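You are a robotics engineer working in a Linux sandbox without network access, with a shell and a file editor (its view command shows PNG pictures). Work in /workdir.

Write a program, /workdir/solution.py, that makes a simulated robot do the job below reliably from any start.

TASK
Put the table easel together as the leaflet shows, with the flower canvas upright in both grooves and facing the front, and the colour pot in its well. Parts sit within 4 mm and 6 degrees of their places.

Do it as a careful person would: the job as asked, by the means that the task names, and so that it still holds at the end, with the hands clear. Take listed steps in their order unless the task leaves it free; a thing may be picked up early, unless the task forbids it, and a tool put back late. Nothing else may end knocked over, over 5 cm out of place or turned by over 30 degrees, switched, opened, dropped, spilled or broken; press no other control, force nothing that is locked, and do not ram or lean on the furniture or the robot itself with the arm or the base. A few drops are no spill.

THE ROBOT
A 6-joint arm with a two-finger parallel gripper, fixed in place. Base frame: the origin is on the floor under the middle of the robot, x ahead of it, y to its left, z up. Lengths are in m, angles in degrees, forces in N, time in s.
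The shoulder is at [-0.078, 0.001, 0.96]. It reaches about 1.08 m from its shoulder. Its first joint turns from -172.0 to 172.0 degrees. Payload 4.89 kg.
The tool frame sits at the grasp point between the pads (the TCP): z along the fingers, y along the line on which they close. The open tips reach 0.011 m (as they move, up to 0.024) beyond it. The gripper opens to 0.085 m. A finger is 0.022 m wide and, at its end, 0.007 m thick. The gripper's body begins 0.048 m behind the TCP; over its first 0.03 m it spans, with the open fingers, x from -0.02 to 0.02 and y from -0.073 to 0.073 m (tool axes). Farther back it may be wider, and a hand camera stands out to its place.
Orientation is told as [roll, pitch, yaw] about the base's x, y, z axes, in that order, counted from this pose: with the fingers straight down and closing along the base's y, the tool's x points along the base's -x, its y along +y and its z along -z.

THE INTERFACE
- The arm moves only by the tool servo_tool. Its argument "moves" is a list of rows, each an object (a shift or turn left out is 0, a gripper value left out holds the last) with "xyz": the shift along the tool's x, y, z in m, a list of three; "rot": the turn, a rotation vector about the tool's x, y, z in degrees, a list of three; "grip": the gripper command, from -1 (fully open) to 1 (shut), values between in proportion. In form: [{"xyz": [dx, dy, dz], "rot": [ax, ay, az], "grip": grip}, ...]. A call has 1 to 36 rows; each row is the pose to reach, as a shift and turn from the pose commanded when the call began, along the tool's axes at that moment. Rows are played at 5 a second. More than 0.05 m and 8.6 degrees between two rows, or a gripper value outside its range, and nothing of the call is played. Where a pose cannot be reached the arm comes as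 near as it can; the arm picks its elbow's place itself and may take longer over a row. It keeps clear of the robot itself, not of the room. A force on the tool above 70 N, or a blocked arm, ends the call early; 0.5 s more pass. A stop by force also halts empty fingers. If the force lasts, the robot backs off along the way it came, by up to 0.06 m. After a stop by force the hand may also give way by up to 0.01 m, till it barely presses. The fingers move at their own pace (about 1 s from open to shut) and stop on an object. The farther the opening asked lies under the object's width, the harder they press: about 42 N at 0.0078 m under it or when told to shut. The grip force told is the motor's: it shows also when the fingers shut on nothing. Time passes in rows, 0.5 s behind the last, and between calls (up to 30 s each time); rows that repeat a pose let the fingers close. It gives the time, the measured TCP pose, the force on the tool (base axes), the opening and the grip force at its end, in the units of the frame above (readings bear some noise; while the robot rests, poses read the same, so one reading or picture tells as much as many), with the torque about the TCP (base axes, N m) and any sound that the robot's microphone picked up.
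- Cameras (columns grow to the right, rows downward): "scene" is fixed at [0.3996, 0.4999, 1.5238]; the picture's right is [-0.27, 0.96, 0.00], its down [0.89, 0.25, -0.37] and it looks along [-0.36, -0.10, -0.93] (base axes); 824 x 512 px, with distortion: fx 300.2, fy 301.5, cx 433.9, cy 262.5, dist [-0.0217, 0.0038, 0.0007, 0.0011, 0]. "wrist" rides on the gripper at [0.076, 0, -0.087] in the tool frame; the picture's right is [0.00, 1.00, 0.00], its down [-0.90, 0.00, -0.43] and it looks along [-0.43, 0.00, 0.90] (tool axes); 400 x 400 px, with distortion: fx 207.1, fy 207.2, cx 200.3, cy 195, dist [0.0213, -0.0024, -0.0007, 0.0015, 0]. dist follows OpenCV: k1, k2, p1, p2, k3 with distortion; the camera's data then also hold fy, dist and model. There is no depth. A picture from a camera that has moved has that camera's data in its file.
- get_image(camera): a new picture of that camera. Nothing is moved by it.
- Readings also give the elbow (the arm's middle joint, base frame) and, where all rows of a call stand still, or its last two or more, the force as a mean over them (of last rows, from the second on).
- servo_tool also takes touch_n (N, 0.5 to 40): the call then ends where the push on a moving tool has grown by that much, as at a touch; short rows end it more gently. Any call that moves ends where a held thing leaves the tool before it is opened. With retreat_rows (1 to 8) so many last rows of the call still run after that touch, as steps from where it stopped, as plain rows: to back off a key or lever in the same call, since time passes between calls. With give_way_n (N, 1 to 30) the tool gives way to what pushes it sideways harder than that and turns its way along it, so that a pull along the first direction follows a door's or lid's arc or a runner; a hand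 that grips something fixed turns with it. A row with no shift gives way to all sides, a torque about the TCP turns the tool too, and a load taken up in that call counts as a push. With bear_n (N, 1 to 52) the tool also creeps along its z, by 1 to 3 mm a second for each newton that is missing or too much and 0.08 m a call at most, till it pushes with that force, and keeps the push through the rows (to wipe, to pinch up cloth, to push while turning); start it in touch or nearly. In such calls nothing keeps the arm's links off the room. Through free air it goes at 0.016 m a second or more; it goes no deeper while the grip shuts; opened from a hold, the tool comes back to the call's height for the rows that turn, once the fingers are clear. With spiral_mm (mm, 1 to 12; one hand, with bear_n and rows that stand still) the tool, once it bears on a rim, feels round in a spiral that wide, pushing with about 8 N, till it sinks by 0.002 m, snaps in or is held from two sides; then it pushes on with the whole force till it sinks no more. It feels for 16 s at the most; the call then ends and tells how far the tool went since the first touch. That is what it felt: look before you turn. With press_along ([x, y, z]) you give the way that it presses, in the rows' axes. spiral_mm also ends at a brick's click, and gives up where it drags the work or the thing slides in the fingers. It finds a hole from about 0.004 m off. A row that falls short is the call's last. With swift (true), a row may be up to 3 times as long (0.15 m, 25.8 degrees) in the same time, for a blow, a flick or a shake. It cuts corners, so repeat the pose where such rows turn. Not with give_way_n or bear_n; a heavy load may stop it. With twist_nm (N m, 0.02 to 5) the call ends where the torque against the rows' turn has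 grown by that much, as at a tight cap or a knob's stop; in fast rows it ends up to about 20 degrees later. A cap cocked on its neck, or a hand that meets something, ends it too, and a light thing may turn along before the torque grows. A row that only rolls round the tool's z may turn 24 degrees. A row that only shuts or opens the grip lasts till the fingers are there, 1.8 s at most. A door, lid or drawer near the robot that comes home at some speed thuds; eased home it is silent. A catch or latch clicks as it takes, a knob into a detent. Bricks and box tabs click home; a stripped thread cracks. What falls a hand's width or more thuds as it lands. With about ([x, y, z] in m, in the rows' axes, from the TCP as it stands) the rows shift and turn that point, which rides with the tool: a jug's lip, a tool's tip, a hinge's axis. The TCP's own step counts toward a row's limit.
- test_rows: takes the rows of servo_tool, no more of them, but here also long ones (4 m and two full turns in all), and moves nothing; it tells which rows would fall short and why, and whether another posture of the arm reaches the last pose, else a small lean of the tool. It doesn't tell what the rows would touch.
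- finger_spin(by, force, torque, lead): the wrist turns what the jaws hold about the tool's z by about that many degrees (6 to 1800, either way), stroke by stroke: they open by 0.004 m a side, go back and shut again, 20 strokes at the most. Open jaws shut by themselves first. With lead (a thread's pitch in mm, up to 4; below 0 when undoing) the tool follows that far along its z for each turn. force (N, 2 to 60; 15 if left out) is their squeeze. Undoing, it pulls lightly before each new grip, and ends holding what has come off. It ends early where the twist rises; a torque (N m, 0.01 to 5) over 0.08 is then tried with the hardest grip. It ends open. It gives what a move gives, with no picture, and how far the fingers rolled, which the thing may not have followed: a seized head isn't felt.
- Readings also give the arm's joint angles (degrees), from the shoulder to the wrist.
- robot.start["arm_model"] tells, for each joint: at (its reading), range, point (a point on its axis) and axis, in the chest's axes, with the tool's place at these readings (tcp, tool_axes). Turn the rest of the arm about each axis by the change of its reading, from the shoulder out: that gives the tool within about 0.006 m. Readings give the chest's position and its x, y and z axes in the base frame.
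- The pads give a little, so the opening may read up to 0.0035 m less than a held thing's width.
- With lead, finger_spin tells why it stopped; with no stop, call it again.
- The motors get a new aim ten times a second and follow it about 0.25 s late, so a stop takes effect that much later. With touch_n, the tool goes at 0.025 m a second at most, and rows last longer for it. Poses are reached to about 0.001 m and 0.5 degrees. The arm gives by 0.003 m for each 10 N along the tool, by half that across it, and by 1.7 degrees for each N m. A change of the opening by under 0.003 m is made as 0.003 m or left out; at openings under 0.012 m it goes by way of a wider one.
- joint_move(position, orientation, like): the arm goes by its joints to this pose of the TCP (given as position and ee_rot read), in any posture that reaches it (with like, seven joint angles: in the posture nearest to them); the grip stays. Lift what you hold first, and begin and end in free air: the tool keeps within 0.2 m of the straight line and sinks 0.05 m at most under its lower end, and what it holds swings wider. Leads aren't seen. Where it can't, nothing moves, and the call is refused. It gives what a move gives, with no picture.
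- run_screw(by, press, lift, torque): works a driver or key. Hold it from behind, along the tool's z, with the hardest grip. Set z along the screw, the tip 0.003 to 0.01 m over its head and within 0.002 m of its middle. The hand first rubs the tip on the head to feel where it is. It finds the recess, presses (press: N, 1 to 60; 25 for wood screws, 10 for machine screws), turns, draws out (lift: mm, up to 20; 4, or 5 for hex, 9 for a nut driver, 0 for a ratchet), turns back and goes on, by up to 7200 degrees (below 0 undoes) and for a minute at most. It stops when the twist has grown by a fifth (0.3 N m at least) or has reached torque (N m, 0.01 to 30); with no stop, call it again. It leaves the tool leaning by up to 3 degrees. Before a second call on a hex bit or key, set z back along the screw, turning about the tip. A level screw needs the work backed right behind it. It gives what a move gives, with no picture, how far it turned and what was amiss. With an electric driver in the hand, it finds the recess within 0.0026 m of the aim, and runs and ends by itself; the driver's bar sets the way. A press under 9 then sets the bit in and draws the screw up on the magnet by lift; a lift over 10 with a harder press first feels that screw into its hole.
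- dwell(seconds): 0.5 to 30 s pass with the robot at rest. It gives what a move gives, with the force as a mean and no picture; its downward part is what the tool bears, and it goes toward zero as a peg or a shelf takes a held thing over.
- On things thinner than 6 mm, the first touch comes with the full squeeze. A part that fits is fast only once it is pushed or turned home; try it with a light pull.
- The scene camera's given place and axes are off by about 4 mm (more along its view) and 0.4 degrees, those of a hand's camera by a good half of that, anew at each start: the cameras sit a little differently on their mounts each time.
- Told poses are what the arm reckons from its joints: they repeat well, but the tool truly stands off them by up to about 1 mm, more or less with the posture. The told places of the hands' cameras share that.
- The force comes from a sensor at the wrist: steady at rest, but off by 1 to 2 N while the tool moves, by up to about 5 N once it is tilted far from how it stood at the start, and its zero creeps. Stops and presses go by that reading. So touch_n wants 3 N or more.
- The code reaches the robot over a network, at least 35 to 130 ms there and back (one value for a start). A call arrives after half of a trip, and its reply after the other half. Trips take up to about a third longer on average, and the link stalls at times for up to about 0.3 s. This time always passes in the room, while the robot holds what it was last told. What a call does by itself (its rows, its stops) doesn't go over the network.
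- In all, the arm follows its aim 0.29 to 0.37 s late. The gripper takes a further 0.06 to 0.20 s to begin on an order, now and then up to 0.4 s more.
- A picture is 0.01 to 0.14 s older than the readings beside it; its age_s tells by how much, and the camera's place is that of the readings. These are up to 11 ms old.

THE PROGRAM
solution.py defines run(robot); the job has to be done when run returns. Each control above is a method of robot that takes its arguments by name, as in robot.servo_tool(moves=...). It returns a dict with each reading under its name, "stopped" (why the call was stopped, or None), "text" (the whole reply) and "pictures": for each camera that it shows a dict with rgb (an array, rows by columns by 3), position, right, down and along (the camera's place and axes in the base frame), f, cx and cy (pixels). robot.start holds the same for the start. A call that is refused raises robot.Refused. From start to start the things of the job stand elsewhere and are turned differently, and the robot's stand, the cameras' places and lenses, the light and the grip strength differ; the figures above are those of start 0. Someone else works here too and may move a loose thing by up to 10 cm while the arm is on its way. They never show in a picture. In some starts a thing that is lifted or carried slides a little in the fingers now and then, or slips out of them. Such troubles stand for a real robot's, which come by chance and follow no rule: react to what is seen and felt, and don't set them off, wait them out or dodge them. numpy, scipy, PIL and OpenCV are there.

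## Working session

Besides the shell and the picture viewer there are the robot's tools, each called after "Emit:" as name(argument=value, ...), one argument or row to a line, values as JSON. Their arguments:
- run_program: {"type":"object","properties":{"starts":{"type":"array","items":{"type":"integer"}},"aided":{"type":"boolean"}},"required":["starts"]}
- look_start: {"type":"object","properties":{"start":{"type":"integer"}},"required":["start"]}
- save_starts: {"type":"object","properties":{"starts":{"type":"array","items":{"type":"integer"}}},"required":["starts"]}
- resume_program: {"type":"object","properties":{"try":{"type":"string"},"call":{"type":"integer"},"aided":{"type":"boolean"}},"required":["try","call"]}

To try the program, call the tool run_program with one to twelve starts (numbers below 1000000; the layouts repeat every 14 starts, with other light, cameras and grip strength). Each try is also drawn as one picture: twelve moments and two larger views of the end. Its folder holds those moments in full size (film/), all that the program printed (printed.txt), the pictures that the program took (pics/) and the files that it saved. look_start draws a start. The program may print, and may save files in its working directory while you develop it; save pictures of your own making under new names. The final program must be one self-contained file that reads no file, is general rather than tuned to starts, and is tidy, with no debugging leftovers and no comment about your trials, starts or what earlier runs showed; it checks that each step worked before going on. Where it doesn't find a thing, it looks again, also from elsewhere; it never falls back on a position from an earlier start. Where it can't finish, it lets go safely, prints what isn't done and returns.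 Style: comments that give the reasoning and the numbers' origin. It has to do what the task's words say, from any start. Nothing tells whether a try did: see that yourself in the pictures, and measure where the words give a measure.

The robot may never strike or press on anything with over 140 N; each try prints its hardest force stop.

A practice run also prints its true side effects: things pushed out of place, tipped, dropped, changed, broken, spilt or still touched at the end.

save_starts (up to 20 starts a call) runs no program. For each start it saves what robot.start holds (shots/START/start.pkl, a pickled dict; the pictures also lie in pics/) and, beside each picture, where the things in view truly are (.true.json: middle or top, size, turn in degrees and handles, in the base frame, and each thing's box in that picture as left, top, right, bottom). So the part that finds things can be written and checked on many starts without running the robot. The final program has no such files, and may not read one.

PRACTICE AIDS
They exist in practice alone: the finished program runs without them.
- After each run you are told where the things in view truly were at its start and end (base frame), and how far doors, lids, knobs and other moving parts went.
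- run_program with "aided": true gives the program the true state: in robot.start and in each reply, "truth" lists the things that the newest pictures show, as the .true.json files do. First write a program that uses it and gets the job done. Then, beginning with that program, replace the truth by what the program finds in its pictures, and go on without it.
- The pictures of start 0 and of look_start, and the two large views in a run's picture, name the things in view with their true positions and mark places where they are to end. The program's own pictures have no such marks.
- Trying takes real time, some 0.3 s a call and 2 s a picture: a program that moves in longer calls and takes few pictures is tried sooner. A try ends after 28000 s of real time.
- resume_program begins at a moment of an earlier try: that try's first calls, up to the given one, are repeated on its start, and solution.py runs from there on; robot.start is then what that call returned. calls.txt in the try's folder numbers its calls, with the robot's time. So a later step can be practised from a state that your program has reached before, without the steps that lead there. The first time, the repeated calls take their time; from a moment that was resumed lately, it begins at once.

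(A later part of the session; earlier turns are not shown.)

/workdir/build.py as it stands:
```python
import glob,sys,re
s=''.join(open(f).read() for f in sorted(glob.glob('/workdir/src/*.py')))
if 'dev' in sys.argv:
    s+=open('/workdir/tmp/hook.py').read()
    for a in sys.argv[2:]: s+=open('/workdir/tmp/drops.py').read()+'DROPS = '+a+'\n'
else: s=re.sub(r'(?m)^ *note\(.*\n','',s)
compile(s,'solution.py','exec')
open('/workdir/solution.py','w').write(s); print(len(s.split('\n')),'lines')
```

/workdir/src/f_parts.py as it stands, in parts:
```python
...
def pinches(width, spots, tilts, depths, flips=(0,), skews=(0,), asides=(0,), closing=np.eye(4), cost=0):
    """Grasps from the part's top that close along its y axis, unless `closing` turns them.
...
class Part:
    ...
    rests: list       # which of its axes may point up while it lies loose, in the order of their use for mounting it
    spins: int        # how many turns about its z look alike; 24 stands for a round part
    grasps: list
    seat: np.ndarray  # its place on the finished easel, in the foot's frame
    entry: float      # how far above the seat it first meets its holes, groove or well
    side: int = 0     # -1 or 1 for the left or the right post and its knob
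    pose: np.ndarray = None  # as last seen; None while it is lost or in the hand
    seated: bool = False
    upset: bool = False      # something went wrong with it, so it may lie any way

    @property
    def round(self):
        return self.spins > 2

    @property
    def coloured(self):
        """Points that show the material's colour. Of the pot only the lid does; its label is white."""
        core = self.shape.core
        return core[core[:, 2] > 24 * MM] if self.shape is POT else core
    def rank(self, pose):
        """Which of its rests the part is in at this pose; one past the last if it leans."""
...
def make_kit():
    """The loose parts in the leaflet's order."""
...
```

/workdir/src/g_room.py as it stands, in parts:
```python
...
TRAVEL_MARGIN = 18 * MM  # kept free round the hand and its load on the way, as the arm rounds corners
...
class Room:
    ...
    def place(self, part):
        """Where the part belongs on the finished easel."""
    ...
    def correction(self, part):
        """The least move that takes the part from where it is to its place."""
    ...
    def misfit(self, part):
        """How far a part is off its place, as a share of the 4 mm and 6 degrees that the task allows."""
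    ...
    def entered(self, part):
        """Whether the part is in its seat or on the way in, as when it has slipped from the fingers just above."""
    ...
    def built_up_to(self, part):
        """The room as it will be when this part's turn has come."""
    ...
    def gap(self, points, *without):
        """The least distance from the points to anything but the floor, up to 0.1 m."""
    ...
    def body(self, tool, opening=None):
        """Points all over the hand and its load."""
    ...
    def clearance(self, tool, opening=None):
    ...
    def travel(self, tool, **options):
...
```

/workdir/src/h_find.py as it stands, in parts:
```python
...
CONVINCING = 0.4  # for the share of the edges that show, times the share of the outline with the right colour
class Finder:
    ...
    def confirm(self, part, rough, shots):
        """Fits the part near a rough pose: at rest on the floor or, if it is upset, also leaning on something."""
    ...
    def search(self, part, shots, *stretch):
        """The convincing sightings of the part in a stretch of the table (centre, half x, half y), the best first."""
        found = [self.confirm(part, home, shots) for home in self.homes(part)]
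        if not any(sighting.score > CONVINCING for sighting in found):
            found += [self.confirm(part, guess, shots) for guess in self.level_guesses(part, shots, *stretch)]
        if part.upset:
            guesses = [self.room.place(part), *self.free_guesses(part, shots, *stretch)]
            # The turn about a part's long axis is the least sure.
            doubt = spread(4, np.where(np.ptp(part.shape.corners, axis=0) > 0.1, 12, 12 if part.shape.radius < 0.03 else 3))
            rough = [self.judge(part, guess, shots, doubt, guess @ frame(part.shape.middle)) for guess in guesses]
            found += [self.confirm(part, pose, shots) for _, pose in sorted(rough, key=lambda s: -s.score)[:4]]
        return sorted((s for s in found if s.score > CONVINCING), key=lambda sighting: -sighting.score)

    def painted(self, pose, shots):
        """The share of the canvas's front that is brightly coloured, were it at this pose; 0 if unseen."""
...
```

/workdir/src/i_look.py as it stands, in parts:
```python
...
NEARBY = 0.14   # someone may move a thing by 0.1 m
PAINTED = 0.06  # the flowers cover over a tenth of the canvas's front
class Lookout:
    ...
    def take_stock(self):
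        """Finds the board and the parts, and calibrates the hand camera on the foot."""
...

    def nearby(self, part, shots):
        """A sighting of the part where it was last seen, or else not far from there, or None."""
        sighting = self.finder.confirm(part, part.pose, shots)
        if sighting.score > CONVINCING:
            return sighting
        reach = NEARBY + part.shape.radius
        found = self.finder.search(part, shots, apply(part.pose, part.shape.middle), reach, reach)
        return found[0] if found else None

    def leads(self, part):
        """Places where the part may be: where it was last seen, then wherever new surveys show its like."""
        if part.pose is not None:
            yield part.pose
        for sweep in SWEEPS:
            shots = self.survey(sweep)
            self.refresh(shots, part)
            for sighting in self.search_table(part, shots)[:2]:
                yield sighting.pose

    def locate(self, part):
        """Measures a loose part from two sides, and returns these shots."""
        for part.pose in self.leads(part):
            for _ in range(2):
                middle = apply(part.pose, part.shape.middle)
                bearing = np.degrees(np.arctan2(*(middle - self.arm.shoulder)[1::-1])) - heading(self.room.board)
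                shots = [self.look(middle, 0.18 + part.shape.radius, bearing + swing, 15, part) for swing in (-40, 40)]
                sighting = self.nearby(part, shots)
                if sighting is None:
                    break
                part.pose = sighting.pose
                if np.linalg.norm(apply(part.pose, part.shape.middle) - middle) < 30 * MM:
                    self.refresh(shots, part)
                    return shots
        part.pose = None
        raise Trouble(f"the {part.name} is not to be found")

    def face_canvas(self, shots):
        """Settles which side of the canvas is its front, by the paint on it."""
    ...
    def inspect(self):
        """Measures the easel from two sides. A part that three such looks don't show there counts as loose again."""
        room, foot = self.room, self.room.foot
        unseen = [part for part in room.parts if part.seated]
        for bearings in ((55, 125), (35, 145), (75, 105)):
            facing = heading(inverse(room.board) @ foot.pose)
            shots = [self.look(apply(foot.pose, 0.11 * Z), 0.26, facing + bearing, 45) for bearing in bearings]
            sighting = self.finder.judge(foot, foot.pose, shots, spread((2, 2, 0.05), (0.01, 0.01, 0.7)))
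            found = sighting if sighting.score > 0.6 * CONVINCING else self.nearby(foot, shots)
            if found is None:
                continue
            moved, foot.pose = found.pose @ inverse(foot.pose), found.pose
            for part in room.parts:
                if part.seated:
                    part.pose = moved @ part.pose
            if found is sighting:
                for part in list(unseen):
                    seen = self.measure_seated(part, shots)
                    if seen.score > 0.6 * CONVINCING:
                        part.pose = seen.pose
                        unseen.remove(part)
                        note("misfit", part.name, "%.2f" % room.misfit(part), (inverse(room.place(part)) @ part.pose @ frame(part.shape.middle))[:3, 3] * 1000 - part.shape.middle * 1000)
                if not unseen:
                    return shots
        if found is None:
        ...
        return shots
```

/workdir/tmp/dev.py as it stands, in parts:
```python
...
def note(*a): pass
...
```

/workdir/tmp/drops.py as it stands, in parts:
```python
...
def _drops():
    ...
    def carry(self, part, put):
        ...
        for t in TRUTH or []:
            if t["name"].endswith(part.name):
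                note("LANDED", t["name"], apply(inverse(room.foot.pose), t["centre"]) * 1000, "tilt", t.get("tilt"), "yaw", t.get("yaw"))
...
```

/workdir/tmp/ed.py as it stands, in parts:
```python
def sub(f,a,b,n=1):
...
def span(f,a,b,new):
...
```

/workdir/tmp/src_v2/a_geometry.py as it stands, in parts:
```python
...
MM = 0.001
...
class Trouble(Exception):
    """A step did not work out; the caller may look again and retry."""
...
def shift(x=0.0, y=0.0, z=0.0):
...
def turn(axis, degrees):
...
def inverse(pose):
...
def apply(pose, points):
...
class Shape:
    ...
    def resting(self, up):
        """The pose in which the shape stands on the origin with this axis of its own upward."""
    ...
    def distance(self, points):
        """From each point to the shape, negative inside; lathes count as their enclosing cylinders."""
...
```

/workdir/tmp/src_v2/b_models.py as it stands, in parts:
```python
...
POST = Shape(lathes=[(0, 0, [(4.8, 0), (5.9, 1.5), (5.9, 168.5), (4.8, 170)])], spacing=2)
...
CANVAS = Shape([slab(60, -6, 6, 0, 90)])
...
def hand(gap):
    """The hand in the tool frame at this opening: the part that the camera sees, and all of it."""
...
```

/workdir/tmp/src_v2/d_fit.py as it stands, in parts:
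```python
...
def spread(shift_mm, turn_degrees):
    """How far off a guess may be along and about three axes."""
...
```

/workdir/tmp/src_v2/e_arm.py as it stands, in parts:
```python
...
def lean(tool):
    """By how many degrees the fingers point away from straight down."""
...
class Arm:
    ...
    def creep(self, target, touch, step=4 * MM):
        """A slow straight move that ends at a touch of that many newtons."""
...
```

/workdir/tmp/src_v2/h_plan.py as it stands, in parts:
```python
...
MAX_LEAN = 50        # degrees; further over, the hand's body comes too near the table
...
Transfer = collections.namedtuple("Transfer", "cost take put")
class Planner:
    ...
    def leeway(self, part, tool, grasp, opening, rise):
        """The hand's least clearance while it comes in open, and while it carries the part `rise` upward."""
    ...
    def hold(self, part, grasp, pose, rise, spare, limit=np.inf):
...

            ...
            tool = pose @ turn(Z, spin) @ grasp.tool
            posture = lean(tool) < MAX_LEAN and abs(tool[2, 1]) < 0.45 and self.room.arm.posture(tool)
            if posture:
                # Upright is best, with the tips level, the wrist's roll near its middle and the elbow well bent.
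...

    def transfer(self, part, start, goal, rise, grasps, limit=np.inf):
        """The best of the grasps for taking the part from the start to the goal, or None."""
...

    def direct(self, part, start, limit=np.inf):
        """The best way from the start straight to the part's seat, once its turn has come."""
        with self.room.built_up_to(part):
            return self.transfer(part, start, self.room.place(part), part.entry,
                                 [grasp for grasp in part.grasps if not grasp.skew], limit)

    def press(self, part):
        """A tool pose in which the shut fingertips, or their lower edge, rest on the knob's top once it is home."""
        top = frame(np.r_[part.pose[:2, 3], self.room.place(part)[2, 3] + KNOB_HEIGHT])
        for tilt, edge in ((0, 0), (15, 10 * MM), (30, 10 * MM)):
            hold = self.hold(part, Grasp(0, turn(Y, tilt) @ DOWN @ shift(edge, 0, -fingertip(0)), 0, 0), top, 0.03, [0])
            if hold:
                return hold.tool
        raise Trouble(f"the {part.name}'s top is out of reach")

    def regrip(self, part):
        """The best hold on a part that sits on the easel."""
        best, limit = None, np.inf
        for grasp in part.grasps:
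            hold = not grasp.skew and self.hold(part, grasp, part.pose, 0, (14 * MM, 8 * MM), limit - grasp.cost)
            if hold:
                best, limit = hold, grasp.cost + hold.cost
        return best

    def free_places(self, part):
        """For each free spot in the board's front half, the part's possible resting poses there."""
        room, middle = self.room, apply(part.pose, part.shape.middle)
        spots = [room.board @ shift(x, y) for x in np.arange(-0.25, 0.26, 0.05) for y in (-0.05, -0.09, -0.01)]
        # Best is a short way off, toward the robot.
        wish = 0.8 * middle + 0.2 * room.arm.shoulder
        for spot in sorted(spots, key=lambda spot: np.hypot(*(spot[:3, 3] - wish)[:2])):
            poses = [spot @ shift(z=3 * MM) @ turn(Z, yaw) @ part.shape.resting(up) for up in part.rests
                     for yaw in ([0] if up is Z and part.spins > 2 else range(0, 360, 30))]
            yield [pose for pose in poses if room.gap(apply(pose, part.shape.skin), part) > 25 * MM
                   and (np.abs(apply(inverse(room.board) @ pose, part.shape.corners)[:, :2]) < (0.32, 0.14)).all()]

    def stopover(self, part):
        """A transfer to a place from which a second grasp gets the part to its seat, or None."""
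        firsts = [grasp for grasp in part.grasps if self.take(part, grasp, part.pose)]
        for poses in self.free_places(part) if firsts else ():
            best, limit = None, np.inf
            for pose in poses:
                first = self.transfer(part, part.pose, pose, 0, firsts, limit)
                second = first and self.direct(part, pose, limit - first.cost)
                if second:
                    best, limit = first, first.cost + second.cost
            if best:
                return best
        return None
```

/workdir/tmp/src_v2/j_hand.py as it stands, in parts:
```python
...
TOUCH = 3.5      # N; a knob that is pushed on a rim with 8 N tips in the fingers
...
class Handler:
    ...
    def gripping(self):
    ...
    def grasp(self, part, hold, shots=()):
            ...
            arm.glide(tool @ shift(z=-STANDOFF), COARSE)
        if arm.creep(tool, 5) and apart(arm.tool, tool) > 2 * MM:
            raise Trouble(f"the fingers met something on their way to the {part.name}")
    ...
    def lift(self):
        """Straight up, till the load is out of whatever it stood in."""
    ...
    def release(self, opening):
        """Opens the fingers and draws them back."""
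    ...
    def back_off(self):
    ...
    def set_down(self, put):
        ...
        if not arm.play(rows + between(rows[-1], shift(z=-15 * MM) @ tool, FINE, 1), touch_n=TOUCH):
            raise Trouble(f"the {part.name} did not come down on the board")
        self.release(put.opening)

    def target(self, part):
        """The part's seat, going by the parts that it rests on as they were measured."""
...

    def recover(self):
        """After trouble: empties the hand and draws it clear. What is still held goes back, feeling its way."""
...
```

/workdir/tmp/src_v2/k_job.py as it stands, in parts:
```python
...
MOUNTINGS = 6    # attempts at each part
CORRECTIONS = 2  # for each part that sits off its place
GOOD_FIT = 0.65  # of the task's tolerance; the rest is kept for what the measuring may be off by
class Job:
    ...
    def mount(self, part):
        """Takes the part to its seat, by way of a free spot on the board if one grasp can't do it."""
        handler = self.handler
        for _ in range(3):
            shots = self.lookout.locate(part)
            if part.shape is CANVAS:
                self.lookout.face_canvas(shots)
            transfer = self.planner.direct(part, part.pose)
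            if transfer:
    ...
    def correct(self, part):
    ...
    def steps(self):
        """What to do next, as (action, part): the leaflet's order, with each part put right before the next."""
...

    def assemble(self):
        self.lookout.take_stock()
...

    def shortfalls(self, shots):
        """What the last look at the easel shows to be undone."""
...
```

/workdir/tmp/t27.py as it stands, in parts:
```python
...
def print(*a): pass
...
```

```bash
cd /workdir && cat > tmp/e1.py <<'EOF'
exec(open('/workdir/tmp/ed.py').read())
sub('f_parts','''    upset: bool = False      # something went wrong with it, so it may lie any way

''','''    upset: bool = False      # it may have fallen, and may then lie any way

    def __post_init__(self):
        # Not every pinch leaves room in the hand for the rest of the part.
        self.grasps = [grasp for grasp in self.grasps if grasp.skew or hand(grasp.width + 3 * MM)[1].distance(
            apply(inverse(grasp.tool), self.shape.skin)).min() > 0]

''')
sub('h_plan','''            posture = lean(tool) < MAX_LEAN and abs(tool[2, 1]) < 0.45 and self.room.arm.posture(tool)
''','''            # Only a fallen part is worth having one finger much lower than the other.
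            posture = lean(tool) < MAX_LEAN and (abs(tool[2, 1]) < 0.45 or part.upset) and self.room.arm.posture(tool)
''')
span('h_plan','    def transfer(self, part, start, goal','    def press(self, part):','''    def direct(self, part, start, limit=np.inf):
        """The best transfer from the start straight to the part's seat, once its turn has come, or None."""
        best, seat = None, self.room.place(part)

        def least_cost(grasp):
            return grasp.cost + (lean(seat @ grasp.tool) / 25) ** 2

        with self.room.built_up_to(part):
            for grasp in sorted(part.grasps, key=least_cost):
                hopeful = not grasp.skew and lean(seat @ grasp.tool) < MAX_LEAN and least_cost(grasp) < limit
                take = hopeful and self.take(part, grasp, start, limit - least_cost(grasp))
                put = take and self.put(part, grasp, seat, part.entry, limit - grasp.cost - take.cost)
                if put:
                    limit = grasp.cost + take.cost + put.cost
                    best = Transfer(limit, take, put)
        return best

''')
s=open('/workdir/src/h_plan.py').read()
s=s[:s.index('    def regrip(self, part):')]+'''    def regrip(self, part):
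        """The best hold for easing a part that sits on the easel to its place, or None."""
        best, limit, move = None, np.inf, self.room.correction(part)
        for grasp in part.grasps:
            hold = not grasp.skew and self.hold(part, grasp, part.pose, 0, (14 * MM, 8 * MM), limit - grasp.cost)
            if hold and self.leeway(part, move @ hold.tool, grasp, hold.opening, 0) >= 1 * MM:
                best, limit = hold, grasp.cost + hold.cost
        return best

    def free_places(self, part, rest, near):
        """For each spot in the board's front half, the poses in which the part could rest there with room round it."""
        room, shape = self.room, part.shape
        spots = [room.board @ shift(x, y) for x in np.arange(-0.25, 0.26, 0.05) for y in (-0.05, -0.09, -0.01)]
        wish = 0.8 * near + 0.2 * room.arm.shoulder  # a short way off, toward the robot
        for spot in sorted(spots, key=lambda spot: np.hypot(*(spot[:3, 3] - wish)[:2])):
            poses = [spot @ shift(z=3 * MM) @ turn(Z, yaw) @ shape.resting(rest)
                     for yaw in ([0] if part.round and rest[2] else range(0, 360, 30))]
            yield [pose for pose in poses if room.gap(apply(pose, shape.skin), part) > 25 * MM
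                   and (np.abs(apply(inverse(room.board) @ pose, shape.corners)[:, :2]) < (0.32, 0.14)).all()]

    def parkings(self, part, takes, rests):
        """For one rest and free spot after another, the transfers that leave the part there, the best first."""
        for rest in rests if takes else ():
            for poses in self.free_places(part, rest, takes[0].tool[:3, 3]):
                transfers = []
                for pose in poses:
                    best, limit = None, np.inf
                    for take in takes:
                        put = self.put(part, take.grasp, pose, 0, limit - take.grasp.cost - take.cost)
                        if put:
                            limit = take.grasp.cost + take.cost + put.cost
                            best = Transfer(limit, take, put)
                    transfers += [best] * bool(best)
                if transfers:
                    yield sorted(transfers, key=lambda transfer: transfer.cost)

    def stopover(self, part):
        """A transfer to a place from which a second grasp gets the part to its seat, else to a better rest, or None."""
        takes = [take for grasp in part.grasps if (take := self.take(part, grasp, part.pose))]
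        takes.sort(key=lambda take: take.grasp.cost + take.cost)
        for rest in part.rests:
            for firsts in itertools.islice(self.parkings(part, takes, [rest]), 6):
                best, limit = None, np.inf
                for first in firsts:
                    second = self.direct(part, first.put.tool @ inverse(first.put.grasp.tool), limit - first.cost)
                    if second:
                        best, limit = first, first.cost + second.cost
                if best:
                    return best
        return next(self.parkings(part, takes, part.rests[:part.rank(part.pose)]), [None])[0]

    def refuge(self, part, take):
        """Where to leave a held part that would not go to its seat: on a free spot, else where it came from."""
        parkings = next(self.parkings(part, [take], part.rests[:1]), None)
        return parkings[0].put.tool if parkings else take.tool
'''
open('/workdir/src/h_plan.py','w').write(s)

span('i_look','    def nearby(self, part, shots):','    def leads(self, part):','''    def nearby(self, part, shots):
        """A sighting of the part where it was last seen, or else not far from there, or None."""
        found = [self.finder.confirm(part, part.pose, shots)]
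        if part.upset or found[0].score <= CONVINCING:  # a wrong side up can be convincing too
            reach = NEARBY + part.shape.radius
            found += self.finder.search(part, shots, apply(part.pose, part.shape.middle), reach, reach)
        best = max(found, key=lambda sighting: sighting.score)
        return best if best.score > CONVINCING else None

''')
sub('i_look','''        """Measures a loose part from two sides, and returns these shots."""
''','''        """Measures a loose part from two sides, an upset one from four, and returns these shots."""
        swings = (-130, -40, 40, 130) if part.upset else (-40, 40)
''')
sub('i_look','15, part) for swing in (-40, 40)]','15, part) for swing in swings]')
sub('i_look','''        part.pose = None
        raise Trouble(f"the {part.name} is not to be found")''','''        part.pose, part.upset = None, True
        raise Trouble(f"the {part.name} is not to be found")''')
sub('j_hand','''        if arm.creep(tool, 5) and apart''','''        part.upset = True  # till it has been set down again
        if arm.creep(tool, 5) and apart''')
sub('j_hand','''            raise Trouble(f"the {part.name} did not come down on the board")
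        self.release(put.opening)
''','''            raise Trouble(f"the {part.name} did not come down on the board")
        self.release(put.opening)
        part.upset = part.rank(part.pose) > 0  # in any other rest it may roll or topple
''')
s=open('/workdir/src/j_hand.py').read()
s=s[:s.index('    def recover(self):')]+'''    def bring_down(self, refuge):
        """Takes a part that may sit anyhow in the fingers over the refuge, and lowers it till it rests on something."""
        arm, room = self.arm, self.room
        with contextlib.suppress(Trouble):
            self.lift()
            room.travel(shift(z=(55 if self.held.shape is POST else 30) * MM) @ refuge, touch_n=6)
        height = room.body(arm.aim)[:, 2].min() - room.board[2, 3]
        arm.creep(shift(z=-height - 20 * MM) @ arm.aim, TOUCH, 1.2 * MM)

    def let_go(self):
        """Empties the hand and draws it clear."""
        if self.gripping():
            self.release(self.taken.opening)
        else:
            self.held, self.room.load = None, None
            if self.room.clearance(self.arm.aim) < TRAVEL_MARGIN:
                self.back_off()
'''
open('/workdir/src/j_hand.py','w').write(s)
sub('k_job','''by way of a free spot on the board if one grasp can't do it."""
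        handler = self.handler
        for _ in range(3):
            shots = self.lookout.locate(part)
            if part.shape is CANVAS:
                self.lookout.face_canvas(shots)
''','''by way of free spots on the board if one grasp can't do it."""
        handler = self.handler
        for _ in range(STOPOVERS + 1):
            shots = self.lookout.locate(part)
            if part.shape is CANVAS:
                self.lookout.face_canvas(shots)
            if self.room.entered(part):
                part.seated = True
                if self.room.misfit(part) > GOOD_FIT:
                    self.correct(part)
                return
''')
sub('k_job','''CORRECTIONS = 2 ''','''STOPOVERS = 4    # in one attempt; a part that lies upside down takes two
CORRECTIONS = 2 ''')
span('k_job','    def assemble(self):','    def shortfalls(self','''    def attempt(self, action, *arguments):
        """The action's result; after trouble None, with the hand empty and clear."""
        try:
            return action(*arguments)
        except Trouble as trouble:
            print(f"Trouble: {trouble}.")
        handler = self.handler
        if handler.gripping() and not handler.held.seated:
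            handler.bring_down(self.planner.refuge(handler.held, handler.taken))
        handler.let_go()
        return None

    def assemble(self):
        """Does the job as far as it goes, and returns the last shots of the easel."""
        self.lookout.take_stock()
        for action, part in self.steps():
            note("=====", action.__name__, part.name, part.side)
            self.attempt(action, part)
            shots = self.attempt(self.lookout.inspect) or self.lookout.inspect()
        return shots

''')
sub('k_job','''        for part in room.parts:
            if not part.seated:
                yield f"the {part.name} is not on the easel"
            elif room.misfit(part) > 1:
                yield f"the {part.name} sits off its place"
            elif part.shape is CANVAS and shots and self.lookout.finder.painted(part.pose, shots) < PAINTED:
                yield "the flowers don't face the front"
''','''        missing = [part.name for part in room.parts if not part.seated]
        if missing:
            yield f"the easel lacks its {', '.join(missing)}"
        for part in room.parts:
            if part.seated and room.misfit(part) > 1:
                yield f"the {part.name} sits off its place"
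        canvas = room.part(CANVAS)
        if canvas.seated and shots and self.lookout.finder.painted(canvas.pose, shots) < PAINTED:
            yield "the flowers don't face the front"
''')
sub('h_find','''            doubt = spread(4, np.where(np.ptp(part.shape.corners, axis=0) > 0.1, 12, 12 if part.shape.radius < 0.03 else 3))
''','''            size = np.ptp(part.shape.corners, axis=0)
            doubt = spread(4, np.where(size > 0.6 * size.max(), 12, 3))
''')
EOF
cat tmp/ed.py; python3 tmp/e1.py && sed -i 's/if t\["name"\].endswith(part.name):/if t["name"].split()[-1] == part.name.split()[-1]:/' tmp/drops.py && python3 build.py dev && cat tmp/t9.py tmp/dev.py
```

```text
def sub(f,a,b,n=1):
    s=open('/workdir/src/'+f).read()
    assert s.count(a)==n,(f,a,s.count(a))
    open('/workdir/src/'+f,'w').write(s.replace(a,b))
def span(f,a,b,new):
    s=open('/workdir/src/'+f).read();i=s.index(a);j=s.index(b,i) if b else len(s)
    open('/workdir/src/'+f,'w').write(s[:i]+new+s[j:])Traceback (most recent call last):
  File "/workdir/tmp/e1.py", line 2, in <module>
    sub('f_parts','''    upset: bool = False      # something went wrong with it, so it may lie any way
    ~~~^^^^^^^^^^^^^^^^^^^^^^^^^^^^^^^^^^^^^^^^^^^^^^^^^^^^^^^^^^^^^^^^^^^^^^^^^^^^^^^^^^^^^^^^^^^^^^^^
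    
    
    ...<6 lines>...
    
    
    ''')
    ^^^^
  File "<string>", line 2, in sub
FileNotFoundError: [Errno 2] No such file or directory: '/workdir/src/f_parts'
```

```bash
cd /workdir && sed -i "s#'/workdir/src/'+f#'/workdir/src/'+f.removesuffix('.py')+'.py'#g" tmp/ed.py && python3 tmp/e1.py && sed -i 's/if t\["name"\].endswith(part.name):/if t["name"].split()[-1] == part.name.split()[-1]:/' tmp/drops.py && python3 build.py dev && cat tmp/t9.py tmp/dev.py
```

```text
1948 lines
exec(open('tmp/dev.py').read())
np.set_printoptions(precision=1)
D=data()
for run,(S,T,B) in D.items():
    room=Room(Arm(Replay(run)));room.board=B;foot=B@FOOT_ON_BOARD;room.set_board(B);room.foot.pose=foot
    TT=list(T);pl=Planner(room)
    for p in room.parts:
        t=[t for t in TT if t['name'].split()[-1]==p.name.split()[-1]][0];TT.remove(t);p.pose=true_pose(t)[1]
        if t['tilt']>60:
            sg=1 if (p.pose[:3,2]@(t['centre']-B[:3,3]))>0 else -1
            p.pose=frame(t['centre'])@turn(Z,heading(frame(axes=np.c_[sg*p.pose[:3,2],Y,Z]))+180)@frame(axes=KNOB.resting(X)[:3,:3])@frame(-KNOB.middle)
        elif t['tilt']>5: p.pose=fit(p.shape,frame(t['centre'])@turn(Z,t['yaw'])@frame(-p.shape.middle),S[:3]+S[9:],spread((3,3,3),(6,6,3)))[0]
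    line=run[4:]
    def d(tr): return 'c%.1f l%d/%d o%d'%(tr.cost,lean(tr.take.tool),lean(tr.put.tool),(tr.take.opening-tr.take.grasp.width)*1000)+(' skew%d'%tr.take.grasp.skew if tr.take.grasp.skew else '')
    for p in room.parts:
        t0=time.time();tr=pl.direct(p,p.pose)
        line+=' | '+p.name[-4:]+' '
        if not tr:
            so=pl.stopover(p)
            if so: p.pose=so.put.tool@inverse(so.put.grasp.tool);line+='VIA%s %s '%(np.round(apply(inverse(B)@p.pose,p.shape.middle)[:2]*1000),d(so));tr=pl.direct(p,p.pose)
        line+=(d(tr) if tr else 'NONE')+(' %.0fs'%(time.time()-t0) if time.time()-t0>1.5 else '')
        p.pose=room.place(p);p.seated=True
    print(line)
import glob,pickle,json,time,sys,os
for f in sorted(glob.glob('/workdir/src/[a-y]_*.py')): exec(compile(open(f).read(),f,'exec'))
np.set_printoptions(precision=3,suppress=True,linewidth=200)
def ori(e): return Rotation.from_euler('xyz',e,degrees=True).as_matrix()@np.diag([-1.,1,-1])
class Replay:
    """Feeds a logged try back to the program."""
    class Refused(Exception): pass
    def __init__(s,run):
        s.log=pickle.load(open(f'/workdir/runs/{run}/log.pkl','rb'));s.start=s.log[0][2];s.k=0
    def __getattr__(s,name):
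        def call(**kw):
            s.k+=1
            if s.k>=len(s.log): raise StopIteration('log ended')
            n,k,r=s.log[s.k]
            if n!=name: raise StopIteration(f'diverged at {s.k}: {name} vs {n}')
            return r
        return call
def shots_of(run):
    R=Replay(run);arm=Arm(R);out=[]
    while R.k+1<len(R.log):
        n,k,r=R.log[R.k+1]
        if n=='get_image':
            s=arm.shoot() if k['camera']=='wrist' else arm.scene();s.truth=r.get('truth');s.call=R.k;out.append(s)
        else: R.k+=1;arm._read(r)
    return arm,out
def draw(shot,items,z=2,crop=None):
    im=cv2.resize(shot.rgb[...,::-1].astype(np.uint8),None,fx=z,fy=z,interpolation=cv2.INTER_CUBIC);uvs=[]
    for shape,pose,*c in items:
        P=apply(pose,shape.edges(apply(inverse(pose),shot.eye))[0]);uv=shot.project(P[shot.sees(P)]);uvs.append(uv)
        for u in (uv+.5)*z-.5: cv2.circle(im,tuple(u.round().astype(int).tolist()),0 if z<3 else 1,c[0] if c else (255,255,0),-1)
    if crop:
        m=((np.vstack(uvs).min(0)+np.vstack(uvs).max(0))/2*z).astype(int) if sum(map(len,uvs)) else np.array([200*z]*2);im=np.pad(im,((crop,crop),(crop,crop),(0,0)))[m[1]+crop//2:m[1]+crop//2+crop,m[0]+crop//2:m[0]+crop//2+crop]
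    return im
def mont(tiles,n,out='/workdir/tmp/a.png'):
    h=max(i.shape[0] for i in tiles);w=max(i.shape[1] for i in tiles)
    t=[np.pad(i if i.ndim==3 else np.dstack([i]*3),((0,h-i.shape[0]+2),(0,w-i.shape[1]+2),(0,0))) for i in tiles]
    while len(t)%n: t.append(t[0]*0)
    cv2.imwrite(out,np.vstack([np.hstack(t[i:i+n]) for i in range(0,len(t),n)]))
RUNS=['010_start0']+['011_start%d'%n for n in (15,16,17,18,47,20,21,22,23,24,25,26)]
SH={'post':POST,'knob':KNOB,'ledge':LEDGE,'canvas':CANVAS,'bar':BAR,'pot':POT}
def true_pose(t):
    sh=SH[t['name'].split()[-1]];P=frame(t['centre'])@turn(Z,t['yaw'])
    if t['tilt']>60: P=P@turn(X,90)
    elif t['tilt']>5: P=P@turn(Y,-t['tilt'])
    return sh,P@frame(-sh.middle)
def data():
    D={}
    if os.path.exists('/workdir/tmp/mounts.pkl'): M=pickle.load(open('/workdir/tmp/mounts.pkl','rb'))
    else: M={}
    for run in RUNS:
        arm,S=shots_of(run);T={}
        for s in S:
            for t in s.truth:
                if 'yaw' in t: T[(t['name'],tuple(t['centre']))]=t
        b=[t for t in T.values() if 'board' in t['name']][0];B=frame([*b['centre'][:2],.749])
        if run not in M: M[run]=calibrate(S[3:9],arm.mount,FOOT,B@FOOT_ON_BOARD,[])[0]
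        for s in S: s.camera=s.tool@M[run]
        D[run]=(S,[t for t in T.values() if t['name'].split()[-1] in SH],B)
    pickle.dump(M,open('/workdir/tmp/mounts.pkl','wb'))
    return D
def note(*a): pass
def err(*a): pass
def room_from(run):
    """Room with true poses from the first sighting of each thing in a dev run (calibrated shots too)."""
    arm,S=shots_of(run)
    import re
    m=[l for l in open(f'/workdir/runs/{run}/trace.txt') if l.startswith('calibrated')][0]
    arm.mount=arm.told_mount@twist(np.array(re.search(r'\[(.*?)\]',m).group(1).split(),float)/1000)
    for s in S:
        if s.tool is not None: s.camera=s.tool@arm.mount
    room=Room(arm);m=[l for l in open(f'/workdir/runs/{run}/trace.txt') if l.startswith('board [')][0]
    room.set_board(twist(np.array(re.search(r'\[(.*?)\]',m).group(1).split(),float)/1000));room.foot.pose=room.board@FOOT_ON_BOARD
    return arm,room,S
```

```bash
cd /workdir && time python3 tmp/t9.py 2>&1 | cut -c1-330; python3 - <<'EOF'
exec(open('tmp/dev.py').read())
t0=time.time();K=make_kit();print([(p.name,len(p.grasps)) for p in K],time.time()-t0)
EOF
```

```text
start0 | post c0.0 l0/0 o26 | post c0.0 l0/0 o26 | edge c3.9 l0/0 o9 | nvas VIA[100. -90.] c4.2 l29/29 o26 c0.2 l0/0 o26 3s |  bar c0.2 l0/0 o26 | knob c0.8 l0/0 o26 | knob c1.5 l0/0 o26 |  pot c2.1 l0/0 o26 2s
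start15 | post c0.0 l0/0 o26 | post c0.0 l0/0 o26 | edge c4.0 l0/0 o9 | nvas c0.7 l0/0 o26 |  bar c0.1 l0/0 o26 | knob c0.8 l0/0 o26 | knob c2.3 l14/14 o26 2s |  pot c2.2 l0/0 o26 2s
start16 | post c0.0 l0/0 o26 | post c0.0 l0/0 o26 | edge c4.0 l0/0 o9 | nvas c1.5 l14/14 o26 |  bar VIA[200. -90.] c14.4 l21/23 o12 skew18 c0.1 l0/0 o26 | knob c0.8 l0/0 o26 | knob VIA[-200.  -10.] c0.8 l15/15 o26 c8.1 l44/45 o26 14s |  pot c2.1 l0/0 o26 2s
start17 | post c0.0 l0/0 o26 | post c0.0 l0/0 o26 | edge c4.4 l0/0 o9 | nvas c2.0 l14/14 o26 |  bar c1.2 l0/0 o26 | knob c0.8 l0/0 o26 | knob c0.8 l0/0 o26 |  pot c2.1 l0/0 o26 2s
start18 | post c0.0 l0/0 o26 | post c0.0 l0/0 o26 | edge c3.9 l0/0 o9 | nvas c2.5 l14/14 o26 |  bar c0.2 l0/0 o26 | knob c0.8 l0/0 o26 | knob c0.8 l0/0 o26 |  pot c2.1 l0/0 o26 2s
start47 | post c0.0 l0/0 o26 | post c0.0 l0/0 o26 | edge c4.9 l0/0 o9 | nvas c0.7 l0/0 o26 |  bar c0.3 l0/0 o26 | knob c0.8 l0/0 o26 | knob c0.8 l0/0 o26 |  pot c2.1 l0/0 o26 2s
start20 | post c0.0 l0/0 o26 | post c0.0 l0/0 o26 | edge c4.5 l0/0 o9 | nvas c0.7 l0/0 o26 |  bar c0.1 l0/0 o26 | knob c9.9 l44/45 o26 5s | knob c0.8 l0/0 o26 |  pot c2.1 l0/0 o26 2s
start21 | post c0.0 l0/0 o26 | post c0.0 l0/0 o26 | edge c3.9 l0/0 o9 | nvas c0.7 l0/0 o26 |  bar c0.1 l0/0 o26 | knob c0.8 l0/0 o26 | knob c1.5 l0/0 o26 |  pot c2.1 l0/0 o26 2s
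start22 | post c0.0 l0/0 o26 | post c0.0 l0/0 o26 | edge c5.0 l0/0 o9 | nvas c1.4 l14/14 o26 |  bar c0.3 l0/0 o26 | knob c0.8 l0/0 o26 | knob VIA[-200.  -10.] c3.8 l15/15 o26 c8.2 l44/45 o26 21s |  pot c2.2 l0/0 o26 2s
start23 | post c0.0 l0/0 o26 | post c0.0 l0/0 o26 | edge c3.9 l0/0 o9 | nvas VIA[-100.  -90.] c4.9 l29/29 o26 c0.1 l0/0 o26 3s |  bar c0.1 l0/0 o26 | knob c0.8 l0/0 o26 | knob VIA[-200.  -10.] c5.5 l15/15 o26 c8.3 l44/45 o26 19s |  pot c2.1 l0/0 o26 2s
start24 | post c0.0 l0/0 o26 | post c0.0 l0/0 o26 | edge c3.9 l0/0 o9 | nvas VIA[100. -50.] c3.9 l29/29 o26 c1.0 l0/0 o26 3s |  bar c1.6 l0/0 o26 | knob c0.8 l0/0 o26 | knob c0.8 l0/0 o26 |  pot c2.1 l0/0 o26 2s
start25 | post c0.0 l0/0 o26 | post c0.0 l0/0 o26 | edge c3.9 l0/0 o9 | nvas c2.5 l14/14 o26 |  bar c0.6 l0/0 o26 | knob c0.8 l0/0 o26 | knob c0.8 l0/0 o26 |  pot c2.1 l0/0 o26 2s
start26 | post c0.0 l0/0 o26 | post c0.0 l0/0 o26 | edge c3.8 l0/0 o9 | nvas c1.4 l14/14 o26 |  bar c0.1 l0/0 o26 | knob c1.5 l0/0 o26 2s | knob c4.5 l14/14 o26 6s |  pot c2.1 l0/0 o26 2s
[('right post', 69), ('left post', 69), ('ledge', 1246), ('canvas', 196), ('clamp bar', 1231), ('right knob', 274), ('left knob', 274), ('colour pot', 70)] 1.7792391777038574
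real	2m20.080s
user	2m18.652s
sys	0m0.742s
```

```bash
cd /workdir && python3 build.py dev '{"ledge":2,"clamp bar":2}'
```

```text
1984 lines
```

Emit:
run_program(
  starts=[7,11,12,5],
  aided=true,
)

```text
start 7: the program ran to its end; ended at 533 s after 195 calls; force stops 0; side effects: none; picture: runs/020_start7/film.png
truly, at the start (base frame, m): easel post middle [0.305, 0.577, 0.834], turned 0.0 degrees; post knob middle [0.171, 0.406, 0.763], turned -36.0 degrees; easel post middle [0.235, 0.577, 0.834], turned 0.0 degrees; post knob middle [0.294, 0.54, 0.763], turned -15.0 degrees; easel ledge middle [0.295, 0.393, 0.759], turned 0.0 degrees; flower canvas middle [0.735, 0.552, 0.794], turned -90.0 degrees; clamp bar middle [0.749, 0.395, 0.759], turned 35.0 degrees; sealed colour pot middle [0.499, 0.379, 0.769], turned 16.0 degrees; easel work board middle [0.495, 0.487, 0.759], turned 0.0 degrees; easel foot middle [0.495, 0.539, 0.767], turned 0.0 degrees
truly, at the end (base frame, m): easel post middle [0.567, 0.547, 0.84], turned -15.0 degrees; post knob middle [0.171, 0.406, 0.763], turned -36.0 degrees; easel post middle [0.423, 0.547, 0.84], turned -15.0 degrees; post knob middle [0.294, 0.54, 0.763], turned -15.0 degrees; easel ledge middle [0.294, 0.385, 0.759], turned 0.0 degrees; flower canvas middle [0.735, 0.552, 0.794], turned -90.0 degrees; clamp bar middle [0.749, 0.395, 0.759], turned 35.0 degrees; sealed colour pot middle [0.499, 0.379, 0.769], turned 16.0 degrees; easel foot middle [0.495, 0.539, 0.767], turned 0.0 degrees; easel work board middle [0.495, 0.487, 0.759], turned 0.0 degrees; painting shirt middle [0.436, 0.835, 0.776], its own corners (two of the hem, then the upper outer ends) [[0.44,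 0.756, 0.745], [0.432, 0.828, 0.745], [0.534, 0.884, 0.745], [0.359, 0.78, 0.745]], the middle of its top edge [0.459, 0.919, 0.749], 21% lying open; washing tub middle [0.445, 0.832, 0.782], turned 0.0 degrees
truly, parts that move: white kit box right front ear turns from 90 (shut) to 0 (open) degrees: -0 at the start, -0 to -0 on the way, -0 at the end
Trouble: the fingers did not get the ledge.
Trouble: the fingers did not get the ledge.
Trouble: the fingers did not get the ledge.
Trouble: the fingers did not get the ledge.
Trouble: the fingers did not get the ledge.
Trouble: the fingers did not get the ledge.
Not done: the easel lacks its ledge, canvas, clamp bar, right knob, left knob, colour pot.

start 11: the program ran to its end; ended at 527 s after 195 calls; force stops 0; side effects: none; picture: runs/020_start11/film.png
truly, at the start (base frame, m): easel post middle [0.355, 0.627, 0.834], turned 0.0 degrees; post knob middle [0.263, 0.673, 0.763], turned 171.0 degrees; easel post middle [0.285, 0.627, 0.834], turned 0.0 degrees; post knob middle [0.318, 0.582, 0.763], turned -80.0 degrees; easel ledge middle [0.345, 0.443, 0.759], turned 0.0 degrees; flower canvas middle [0.785, 0.602, 0.794], turned -90.0 degrees; clamp bar middle [0.836, 0.449, 0.759], turned -32.0 degrees; sealed colour pot middle [0.555, 0.449, 0.769], turned 74.0 degrees
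truly, at the end (base frame, m): easel post middle [0.617, 0.597, 0.84], turned -15.0 degrees; post knob middle [0.263, 0.673, 0.763], turned 171.0 degrees; easel post middle [0.473, 0.597, 0.84], turned -30.0 degrees; post knob middle [0.318, 0.582, 0.763], turned -80.0 degrees; easel ledge middle [0.344, 0.44, 0.759], turned 0.0 degrees; flower canvas middle [0.785, 0.602, 0.794], turned -90.0 degrees; clamp bar middle [0.836, 0.449, 0.759], turned -32.0 degrees; sealed colour pot middle [0.555, 0.449, 0.769], turned 74.0 degrees; easel foot middle [0.545, 0.589, 0.767], turned 0.0 degrees; easel work board middle [0.545, 0.537, 0.759], turned 0.0 degrees; painting shirt middle [0.486, 0.885, 0.776], its own corners (two of the hem, then the upper outer ends) [[0.49, 0.806, 0.745], [0.482, 0.878, 0.745], [0.584, 0.934, 0.745], [0.409, 0.83, 0.745]], the middle of its top edge [0.509, 0.969, 0.749], 21% lying open; washing tub middle [0.495, 0.882, 0.782], turned 0.0 degrees
Trouble: the fingers did not get the ledge.
Trouble: the fingers did not get the ledge.
Trouble: the fingers did not get the ledge.
Trouble: the fingers did not get the ledge.
Trouble: the fingers did not get the ledge.
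Trouble: the fingers did not get the ledge.
Not done: the easel lacks its ledge, canvas, clamp bar, right knob, left knob, colour pot.

start 12: the program ran to its end; ended at 532 s after 195 calls; force stops 0; side effects: none; picture: runs/020_start12/film.png
truly, at the start (base frame, m): easel post middle [0.305, 0.627, 0.834], turned 0.0 degrees; post knob middle [0.213, 0.59, 0.763], turned 92.0 degrees; easel post middle [0.235, 0.627, 0.834], turned 0.0 degrees; post knob middle [0.499, 0.718, 0.754], turned 75.0 degrees; easel ledge middle [0.302, 0.401, 0.759], turned 16.0 degrees; flower canvas middle [0.735, 0.602, 0.794], turned -90.0 degrees; clamp bar middle [0.782, 0.469, 0.759], turned 11.0 degrees; sealed colour pot middle [0.495, 0.447, 0.769], turned 0.0 degrees; easel work board middle [0.495, 0.537, 0.759], turned 0.0 degrees; easel foot middle [0.495, 0.589, 0.767], turned 0.0 degrees
truly, at the end (base frame, m): easel post middle [0.567, 0.597, 0.84], turned -15.0 degrees; post knob middle [0.213, 0.59, 0.763], turned 92.0 degrees; easel post middle [0.423, 0.597, 0.84], turned 2.0 degrees; post knob middle [0.499, 0.718, 0.754], turned 75.0 degrees; easel ledge middle [0.302, 0.394, 0.759], turned 16.0 degrees; flower canvas middle [0.735, 0.602, 0.794], turned -90.0 degrees; clamp bar middle [0.782, 0.469, 0.759], turned 11.0 degrees; sealed colour pot middle [0.495, 0.447, 0.769], turned 0.0 degrees; easel foot middle [0.495, 0.589, 0.767], turned 0.0 degrees; easel work board middle [0.495, 0.537, 0.759], turned 0.0 degrees; painting shirt middle [0.436, 0.885, 0.776], its own corners (two of the hem, then the upper outer ends) [[0.44, 0.806, 0.745], [0.432, 0.878, 0.745], [0.534, 0.934, 0.745], [0.359, 0.83, 0.745]],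 the middle of its top edge [0.459, 0.969, 0.749], 21% lying open; washing tub middle [0.445, 0.882, 0.782], turned 0.0 degrees
Trouble: the fingers did not get the ledge.
Trouble: the fingers did not get the ledge.
Trouble: the fingers did not get the ledge.
Trouble: the fingers did not get the ledge.
Trouble: the fingers did not get the ledge.
Trouble: the fingers did not get the ledge.
Not done: the easel lacks its ledge, canvas, clamp bar, right knob, left knob, colour pot.

start 5: the program ran to its end; ended at 538 s after 195 calls; force stops 0; side effects: none; picture: runs/020_start5/film.png
truly, at the start (base frame, m): easel post middle [0.255, 0.577, 0.834], turned 0.0 degrees; post knob middle [0.068, 0.627, 0.754], turned 132.0 degrees; easel post middle [0.185, 0.577, 0.834], turned 0.0 degrees; post knob middle [0.295, 0.499, 0.763], turned 2.0 degrees; easel ledge middle [0.216, 0.39, 0.759], turned -153.0 degrees; flower canvas middle [0.685, 0.552, 0.794], turned -90.0 degrees; clamp bar middle [0.746, 0.393, 0.759], turned -45.0 degrees; sealed colour pot middle [0.445, 0.397, 0.769], turned 0.0 degrees; easel foot middle [0.445, 0.539, 0.767], turned 0.0 degrees; easel work board middle [0.445, 0.487, 0.759], turned 0.0 degrees
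truly, at the end (base frame, m): easel post middle [0.517, 0.547, 0.84], turned -15.0 degrees; post knob middle [0.068, 0.627, 0.754], turned 132.0 degrees; easel post middle [0.373, 0.547, 0.84], turned -15.0 degrees; post knob middle [0.295, 0.499, 0.763], turned 2.0 degrees; easel ledge middle [0.213, 0.394, 0.759], turned -153.0 degrees; flower canvas middle [0.685, 0.552, 0.794], turned -90.0 degrees; clamp bar middle [0.746, 0.393, 0.759], turned -45.0 degrees; sealed colour pot middle [0.445, 0.397, 0.769], turned 0.0 degrees; easel foot middle [0.445, 0.539, 0.767], turned 0.0 degrees; easel work board middle [0.445, 0.487, 0.759], turned 0.0 degrees; painting shirt middle [0.386, 0.835, 0.776], its own corners (two of the hem, then the upper outer ends) [[0.39, 0.756, 0.745], [0.382, 0.828, 0.745], [0.484, 0.884, 0.745], [0.309, 0.78, 0.745]], the middle of its top edge [0.409, 0.919, 0.749], 21% lying open; easel leaflet middle [0.788, 0.774, 0.873], turned 1.0 degrees; washing tub middle [0.395, 0.832, 0.782], turned 0.0 degrees
truly, parts that move: white kit box right front ear turns from 90 (shut) to 0 (open) degrees: -0 at the start, -0 to -0 on the way, -0 at the end
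Trouble: the fingers did not get the ledge.
Trouble: the fingers did not get the ledge.
Trouble: the fingers did not get the ledge.
Trouble: the fingers did not get the ledge.
Trouble: the fingers did not get the ledge.
Trouble: the fingers did not get the ledge.
Not done: the easel lacks its ledge, canvas, clamp bar, right knob, left knob, colour pot.
```

```bash
cd /workdir && awk '/===== mount ledge/{n++} n==1' runs/020_start7/trace.txt | cut -c1-220 | head -30; diff tmp/src_v2/f_parts.py src/f_parts.py | grep -n "76\|fingertip" 
```

```text
===== mount ledge 0
   #74 servo t=153.2 n=22  p=[0.2656, 0.379, 0.9378] r=[0.1, -14.9, 18.9] F=[-0.7, 0.0, 0.5] gap=0.0853  
   #75 picture 30
   #76 servo t=157.4 n=15  p=[0.3037, 0.361, 0.9372] r=[0.0, -14.9, 99.3] F=[-0.5, 0.4, 1.2] gap=0.0853  
   #77 picture 31
judge ledge [83.  77.4] [97.8 96.2] at [295.1 392.8 758.2] tilt 0.0 yaw -0.1 ERR [ 0.1 -0.2 -0.8] true tilt 0 yaw 0.0
judge clamp bar [90.5] [98.2] at [751.  394.8 758.4] tilt 0.0 yaw 34.7 ERR [ 2.  -0.2 -0.6] true tilt 0 yaw 35.0
judge right knob [78.5 87.7] [100. 100.] at [170.7 406.1 761.5] tilt 0.0 yaw 0.0 ERR [-0.3  0.1 -1.5] true tilt 0 yaw -36.0
judge left knob [91.6 86.6] [99.3 99.4] at [294.1 540.3 761.5] tilt 0.0 yaw 0.0 ERR [ 0.1  0.3 -1.5] true tilt 0 yaw -15.0
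judge colour pot [76.7 81.6] [98.1 99.5] at [499.4 378.8 768. ] tilt 0.0 yaw 0.0 ERR [ 0.4 -0.2 -1. ] true tilt 0 yaw 16.0
direct 3.374049716342336 0.03214445717774152 0.21909718133924877
   #78 servo t=159.7 n=1 grip p=[0.3036, 0.3611, 0.9373] r=[0.0, -14.9, 99.2] F=[-0.4, 0.2, 1.1] gap=0.0853  
   #79 servo t=163.8 n=17  p=[0.2953, 0.3929, 0.8234] r=[0.0, 0.1, -0.1] F=[-0.4, -0.3, 0.3] gap=0.0853  
   #80 picture 32
judge ledge [82.] [96.6] at [295.  392.6 758.5] tilt 0.7 yaw -0.0 ERR [-0.  -0.4 -0.5] true tilt 0 yaw 0.0
judge ledge [83.8 77.7 82.4] [97.8 96.2 96.7] at [295.  392.7 758.3] tilt 0.1 yaw -0.1 ERR [ 0.  -0.3 -0.7] true tilt 0 yaw 0.0
   #81 servo t=165.4 n=2  p=[0.2953, 0.3929, 0.8235] r=[0.0, 0.1, 0.0] F=[0.0, -0.4, -0.1] gap=0.0853  
   #82 servo t=168.9 n=14 {'touch_n': 5} p=[0.295, 0.3926, 0.7682] r=[0.0, 0.1, 0.0] F=[-0.3, -0.1, 1.4] gap=0.0853  
   #83 picture 33
judge ledge [82.4] [92.8] at [295.  392.9 758.4] tilt 0.1 yaw 0.0 ERR [ 0.  -0.1 -0.6] true tilt 0 yaw 0.0
   #84 servo t=171.0 n=1 grip p=[0.295, 0.3924, 0.7689] r=[-0.2, -0.1, 0.0] F=[-0.1, -0.4, 6.5] gap=0.0741  
   #85 servo t=172.1 n=1 grip p=[0.295, 0.3926, 0.7679] r=[0.2, 0.3, 0.0] F=[-0.2, 0.0, 0.4] gap=0.0853  
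!! Trouble: the fingers did not get the ledge.
   #86 servo t=175.0 n=11 {'touch_n': 15} p=[0.2947, 0.3924, 0.8234] r=[0.2, 0.3, 0.0] F=[-0.3, -0.3, 0.2] gap=0.0853  
   #87 servo t=178.8 n=15  p=[0.4397, 0.4614, 0.987] r=[0.1, -44.9, 54.8] F=[-0.8, 0.2, 1.9] gap=0.0853  
   #88 picture 34
   #89 servo t=183.3 n=18  p=[0.5552, 0.4655, 0.9865] r=[0.1, -44.9, 124.7] F=[0.4, 1.2, 0.3] gap=0.0853  
   #90 picture 35
judge foot [75.9 76.5] [55.5 59. ] at [494.9 538.9 766.4] tilt 0.2 yaw -0.0 ERR [-0.1 -0.1 -0.6] true tilt 0 yaw 0.0
judge right post [89.3 91.5] [85.3 99.7] at [567.4 546.7 839.7] tilt 0.4 yaw -0.0 ERR [ 0.4 -0.3 -0.3] true tilt 0 yaw -15.0
50:52c76
60:<     across = pinches(76, [(0, -24, 8)], [0], [6], (0, 180))
68:>     grasps = (pinches(76, [(0, -24, 8)], (0,) + inverted, (6, 3), both)
```

```bash
cd /workdir && for r in 018_start64 019_start7 019_start11; do awk '/===== mount ledge/{n++} n==1' runs/$r/trace.txt | grep -E "direct|grip|touch_n': 5" | head -4 | cut -c1-150; done; python3 - <<'EOF'
exec(open('tmp/dev.py').read())
K=make_kit();L=K[2]
for g in L.grasps:
    if g.width>0.07: print(g.cost, g.tool[:3,3]*1000, g.tool[:3,2])
EOF
```

```text
direct 5.436602578957563 0.12966261163472054 0.2660237769269813
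   #78 servo t=157.3 n=1 grip p=[0.3717, 0.3334, 0.9406] r=[0.1, -15.0, 89.3] F=[1.1, -0.2, 0.2] gap=0.0853  
   #82 servo t=165.5 n=14 {'touch_n': 5} p=[0.3743, 0.3686, 0.7651] r=[0.1, 0.0, 21.3] F=[0.1, -0.4, 0.6] gap=0.0853  
   #84 servo t=167.7 n=1 grip p=[0.3742, 0.3686, 0.7654] r=[0.1, 0.0, 20.9] F=[0.3, -0.5, 0.8] gap=0.076  
direct 4.346274709352061 0.018622037871019147 0.24074273313487043
   #78 servo t=159.3 n=1 grip p=[0.3044, 0.361, 0.9375] r=[0.0, -15.1, 98.9] F=[-0.9, 1.0, 0.8] gap=0.0853  
   #82 servo t=168.6 n=14 {'touch_n': 5} p=[0.2946, 0.3933, 0.7654] r=[0.0, 0.1, 0.2] F=[0.1, -0.4, 0.4] gap=0.0853  
   #84 servo t=170.7 n=1 grip p=[0.2946, 0.3933, 0.7657] r=[0.0, 0.0, 0.2] F=[-0.4, 0.3, 3.1] gap=0.076  
direct 10.828934416265954 15.03472041357109 14.82417013209038
   #78 servo t=160.7 n=1 grip p=[0.3506, 0.4106, 0.9425] r=[-0.2, -15.0, 97.4] F=[0.6, -0.6, -0.3] gap=0.054  
   #82 servo t=169.8 n=14 {'touch_n': 5} p=[0.3007, 0.4668, 0.7829] r=[0.8, 15.0, 0.3] F=[0.5, -1.3, -0.2] gap=0.054  
   #84 servo t=171.6 n=1 grip p=[0.3008, 0.4668, 0.7831] r=[0.8, 15.0, 0.3] F=[0.1, -1.9, 0.3] gap=0.0281  
0.0 [  0.   -24.    16.36] [ 0.  0. -1.]
0.0 [  5.911 -24.      2.089] [-0.707  0.     0.707]
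0.0 [  0.   -24.    -0.36] [-0.  0.  1.]
0.0 [ -5.911 -24.      2.089] [0.707 0.    0.707]
0.3 [  0.   -24.    16.36] [ 0.  0. -1.]
0.3 [  5.911 -24.      2.089] [-0.707  0.     0.707]
0.3 [  0.   -24.    -0.36] [-0.  0.  1.]
0.3 [ -5.911 -24.      2.089] [0.707 0.    0.707]
0.8 [  0.   -24.    19.36] [ 0.  0. -1.]
0.8 [  8.033 -24.     -0.033] [-0.707  0.     0.707]
0.8 [  0.   -24.    -3.36] [-0.  0.  1.]
0.8 [ -8.033 -24.     -0.033] [0.707 0.    0.707]
1.1 [  0.   -24.    19.36] [ 0.  0. -1.]
1.1 [  8.033 -24.     -0.033] [-0.707  0.     0.707]
1.1 [  0.   -24.    -3.36] [-0.  0.  1.]
1.1 [ -8.033 -24.     -0.033] [0.707 0.    0.707]
```

```bash
cd /workdir && cat > tmp/e1.py <<'EOF'
exec(open('/workdir/tmp/ed.py').read())
sub('f_parts','''(pinches(76, [(0, -24, 8)], (0,) + inverted, (6, 3), both)
''','''(pinches(76, [(0, -24, 8)], [0], [6], both) + pinches(76, [(0, -24, 0)], inverted, (11, 7), both)
''')
EOF
python3 tmp/e1.py; python3 build.py dev '{"ledge":2,"clamp bar":2}'
```

```text
1984 lines
```

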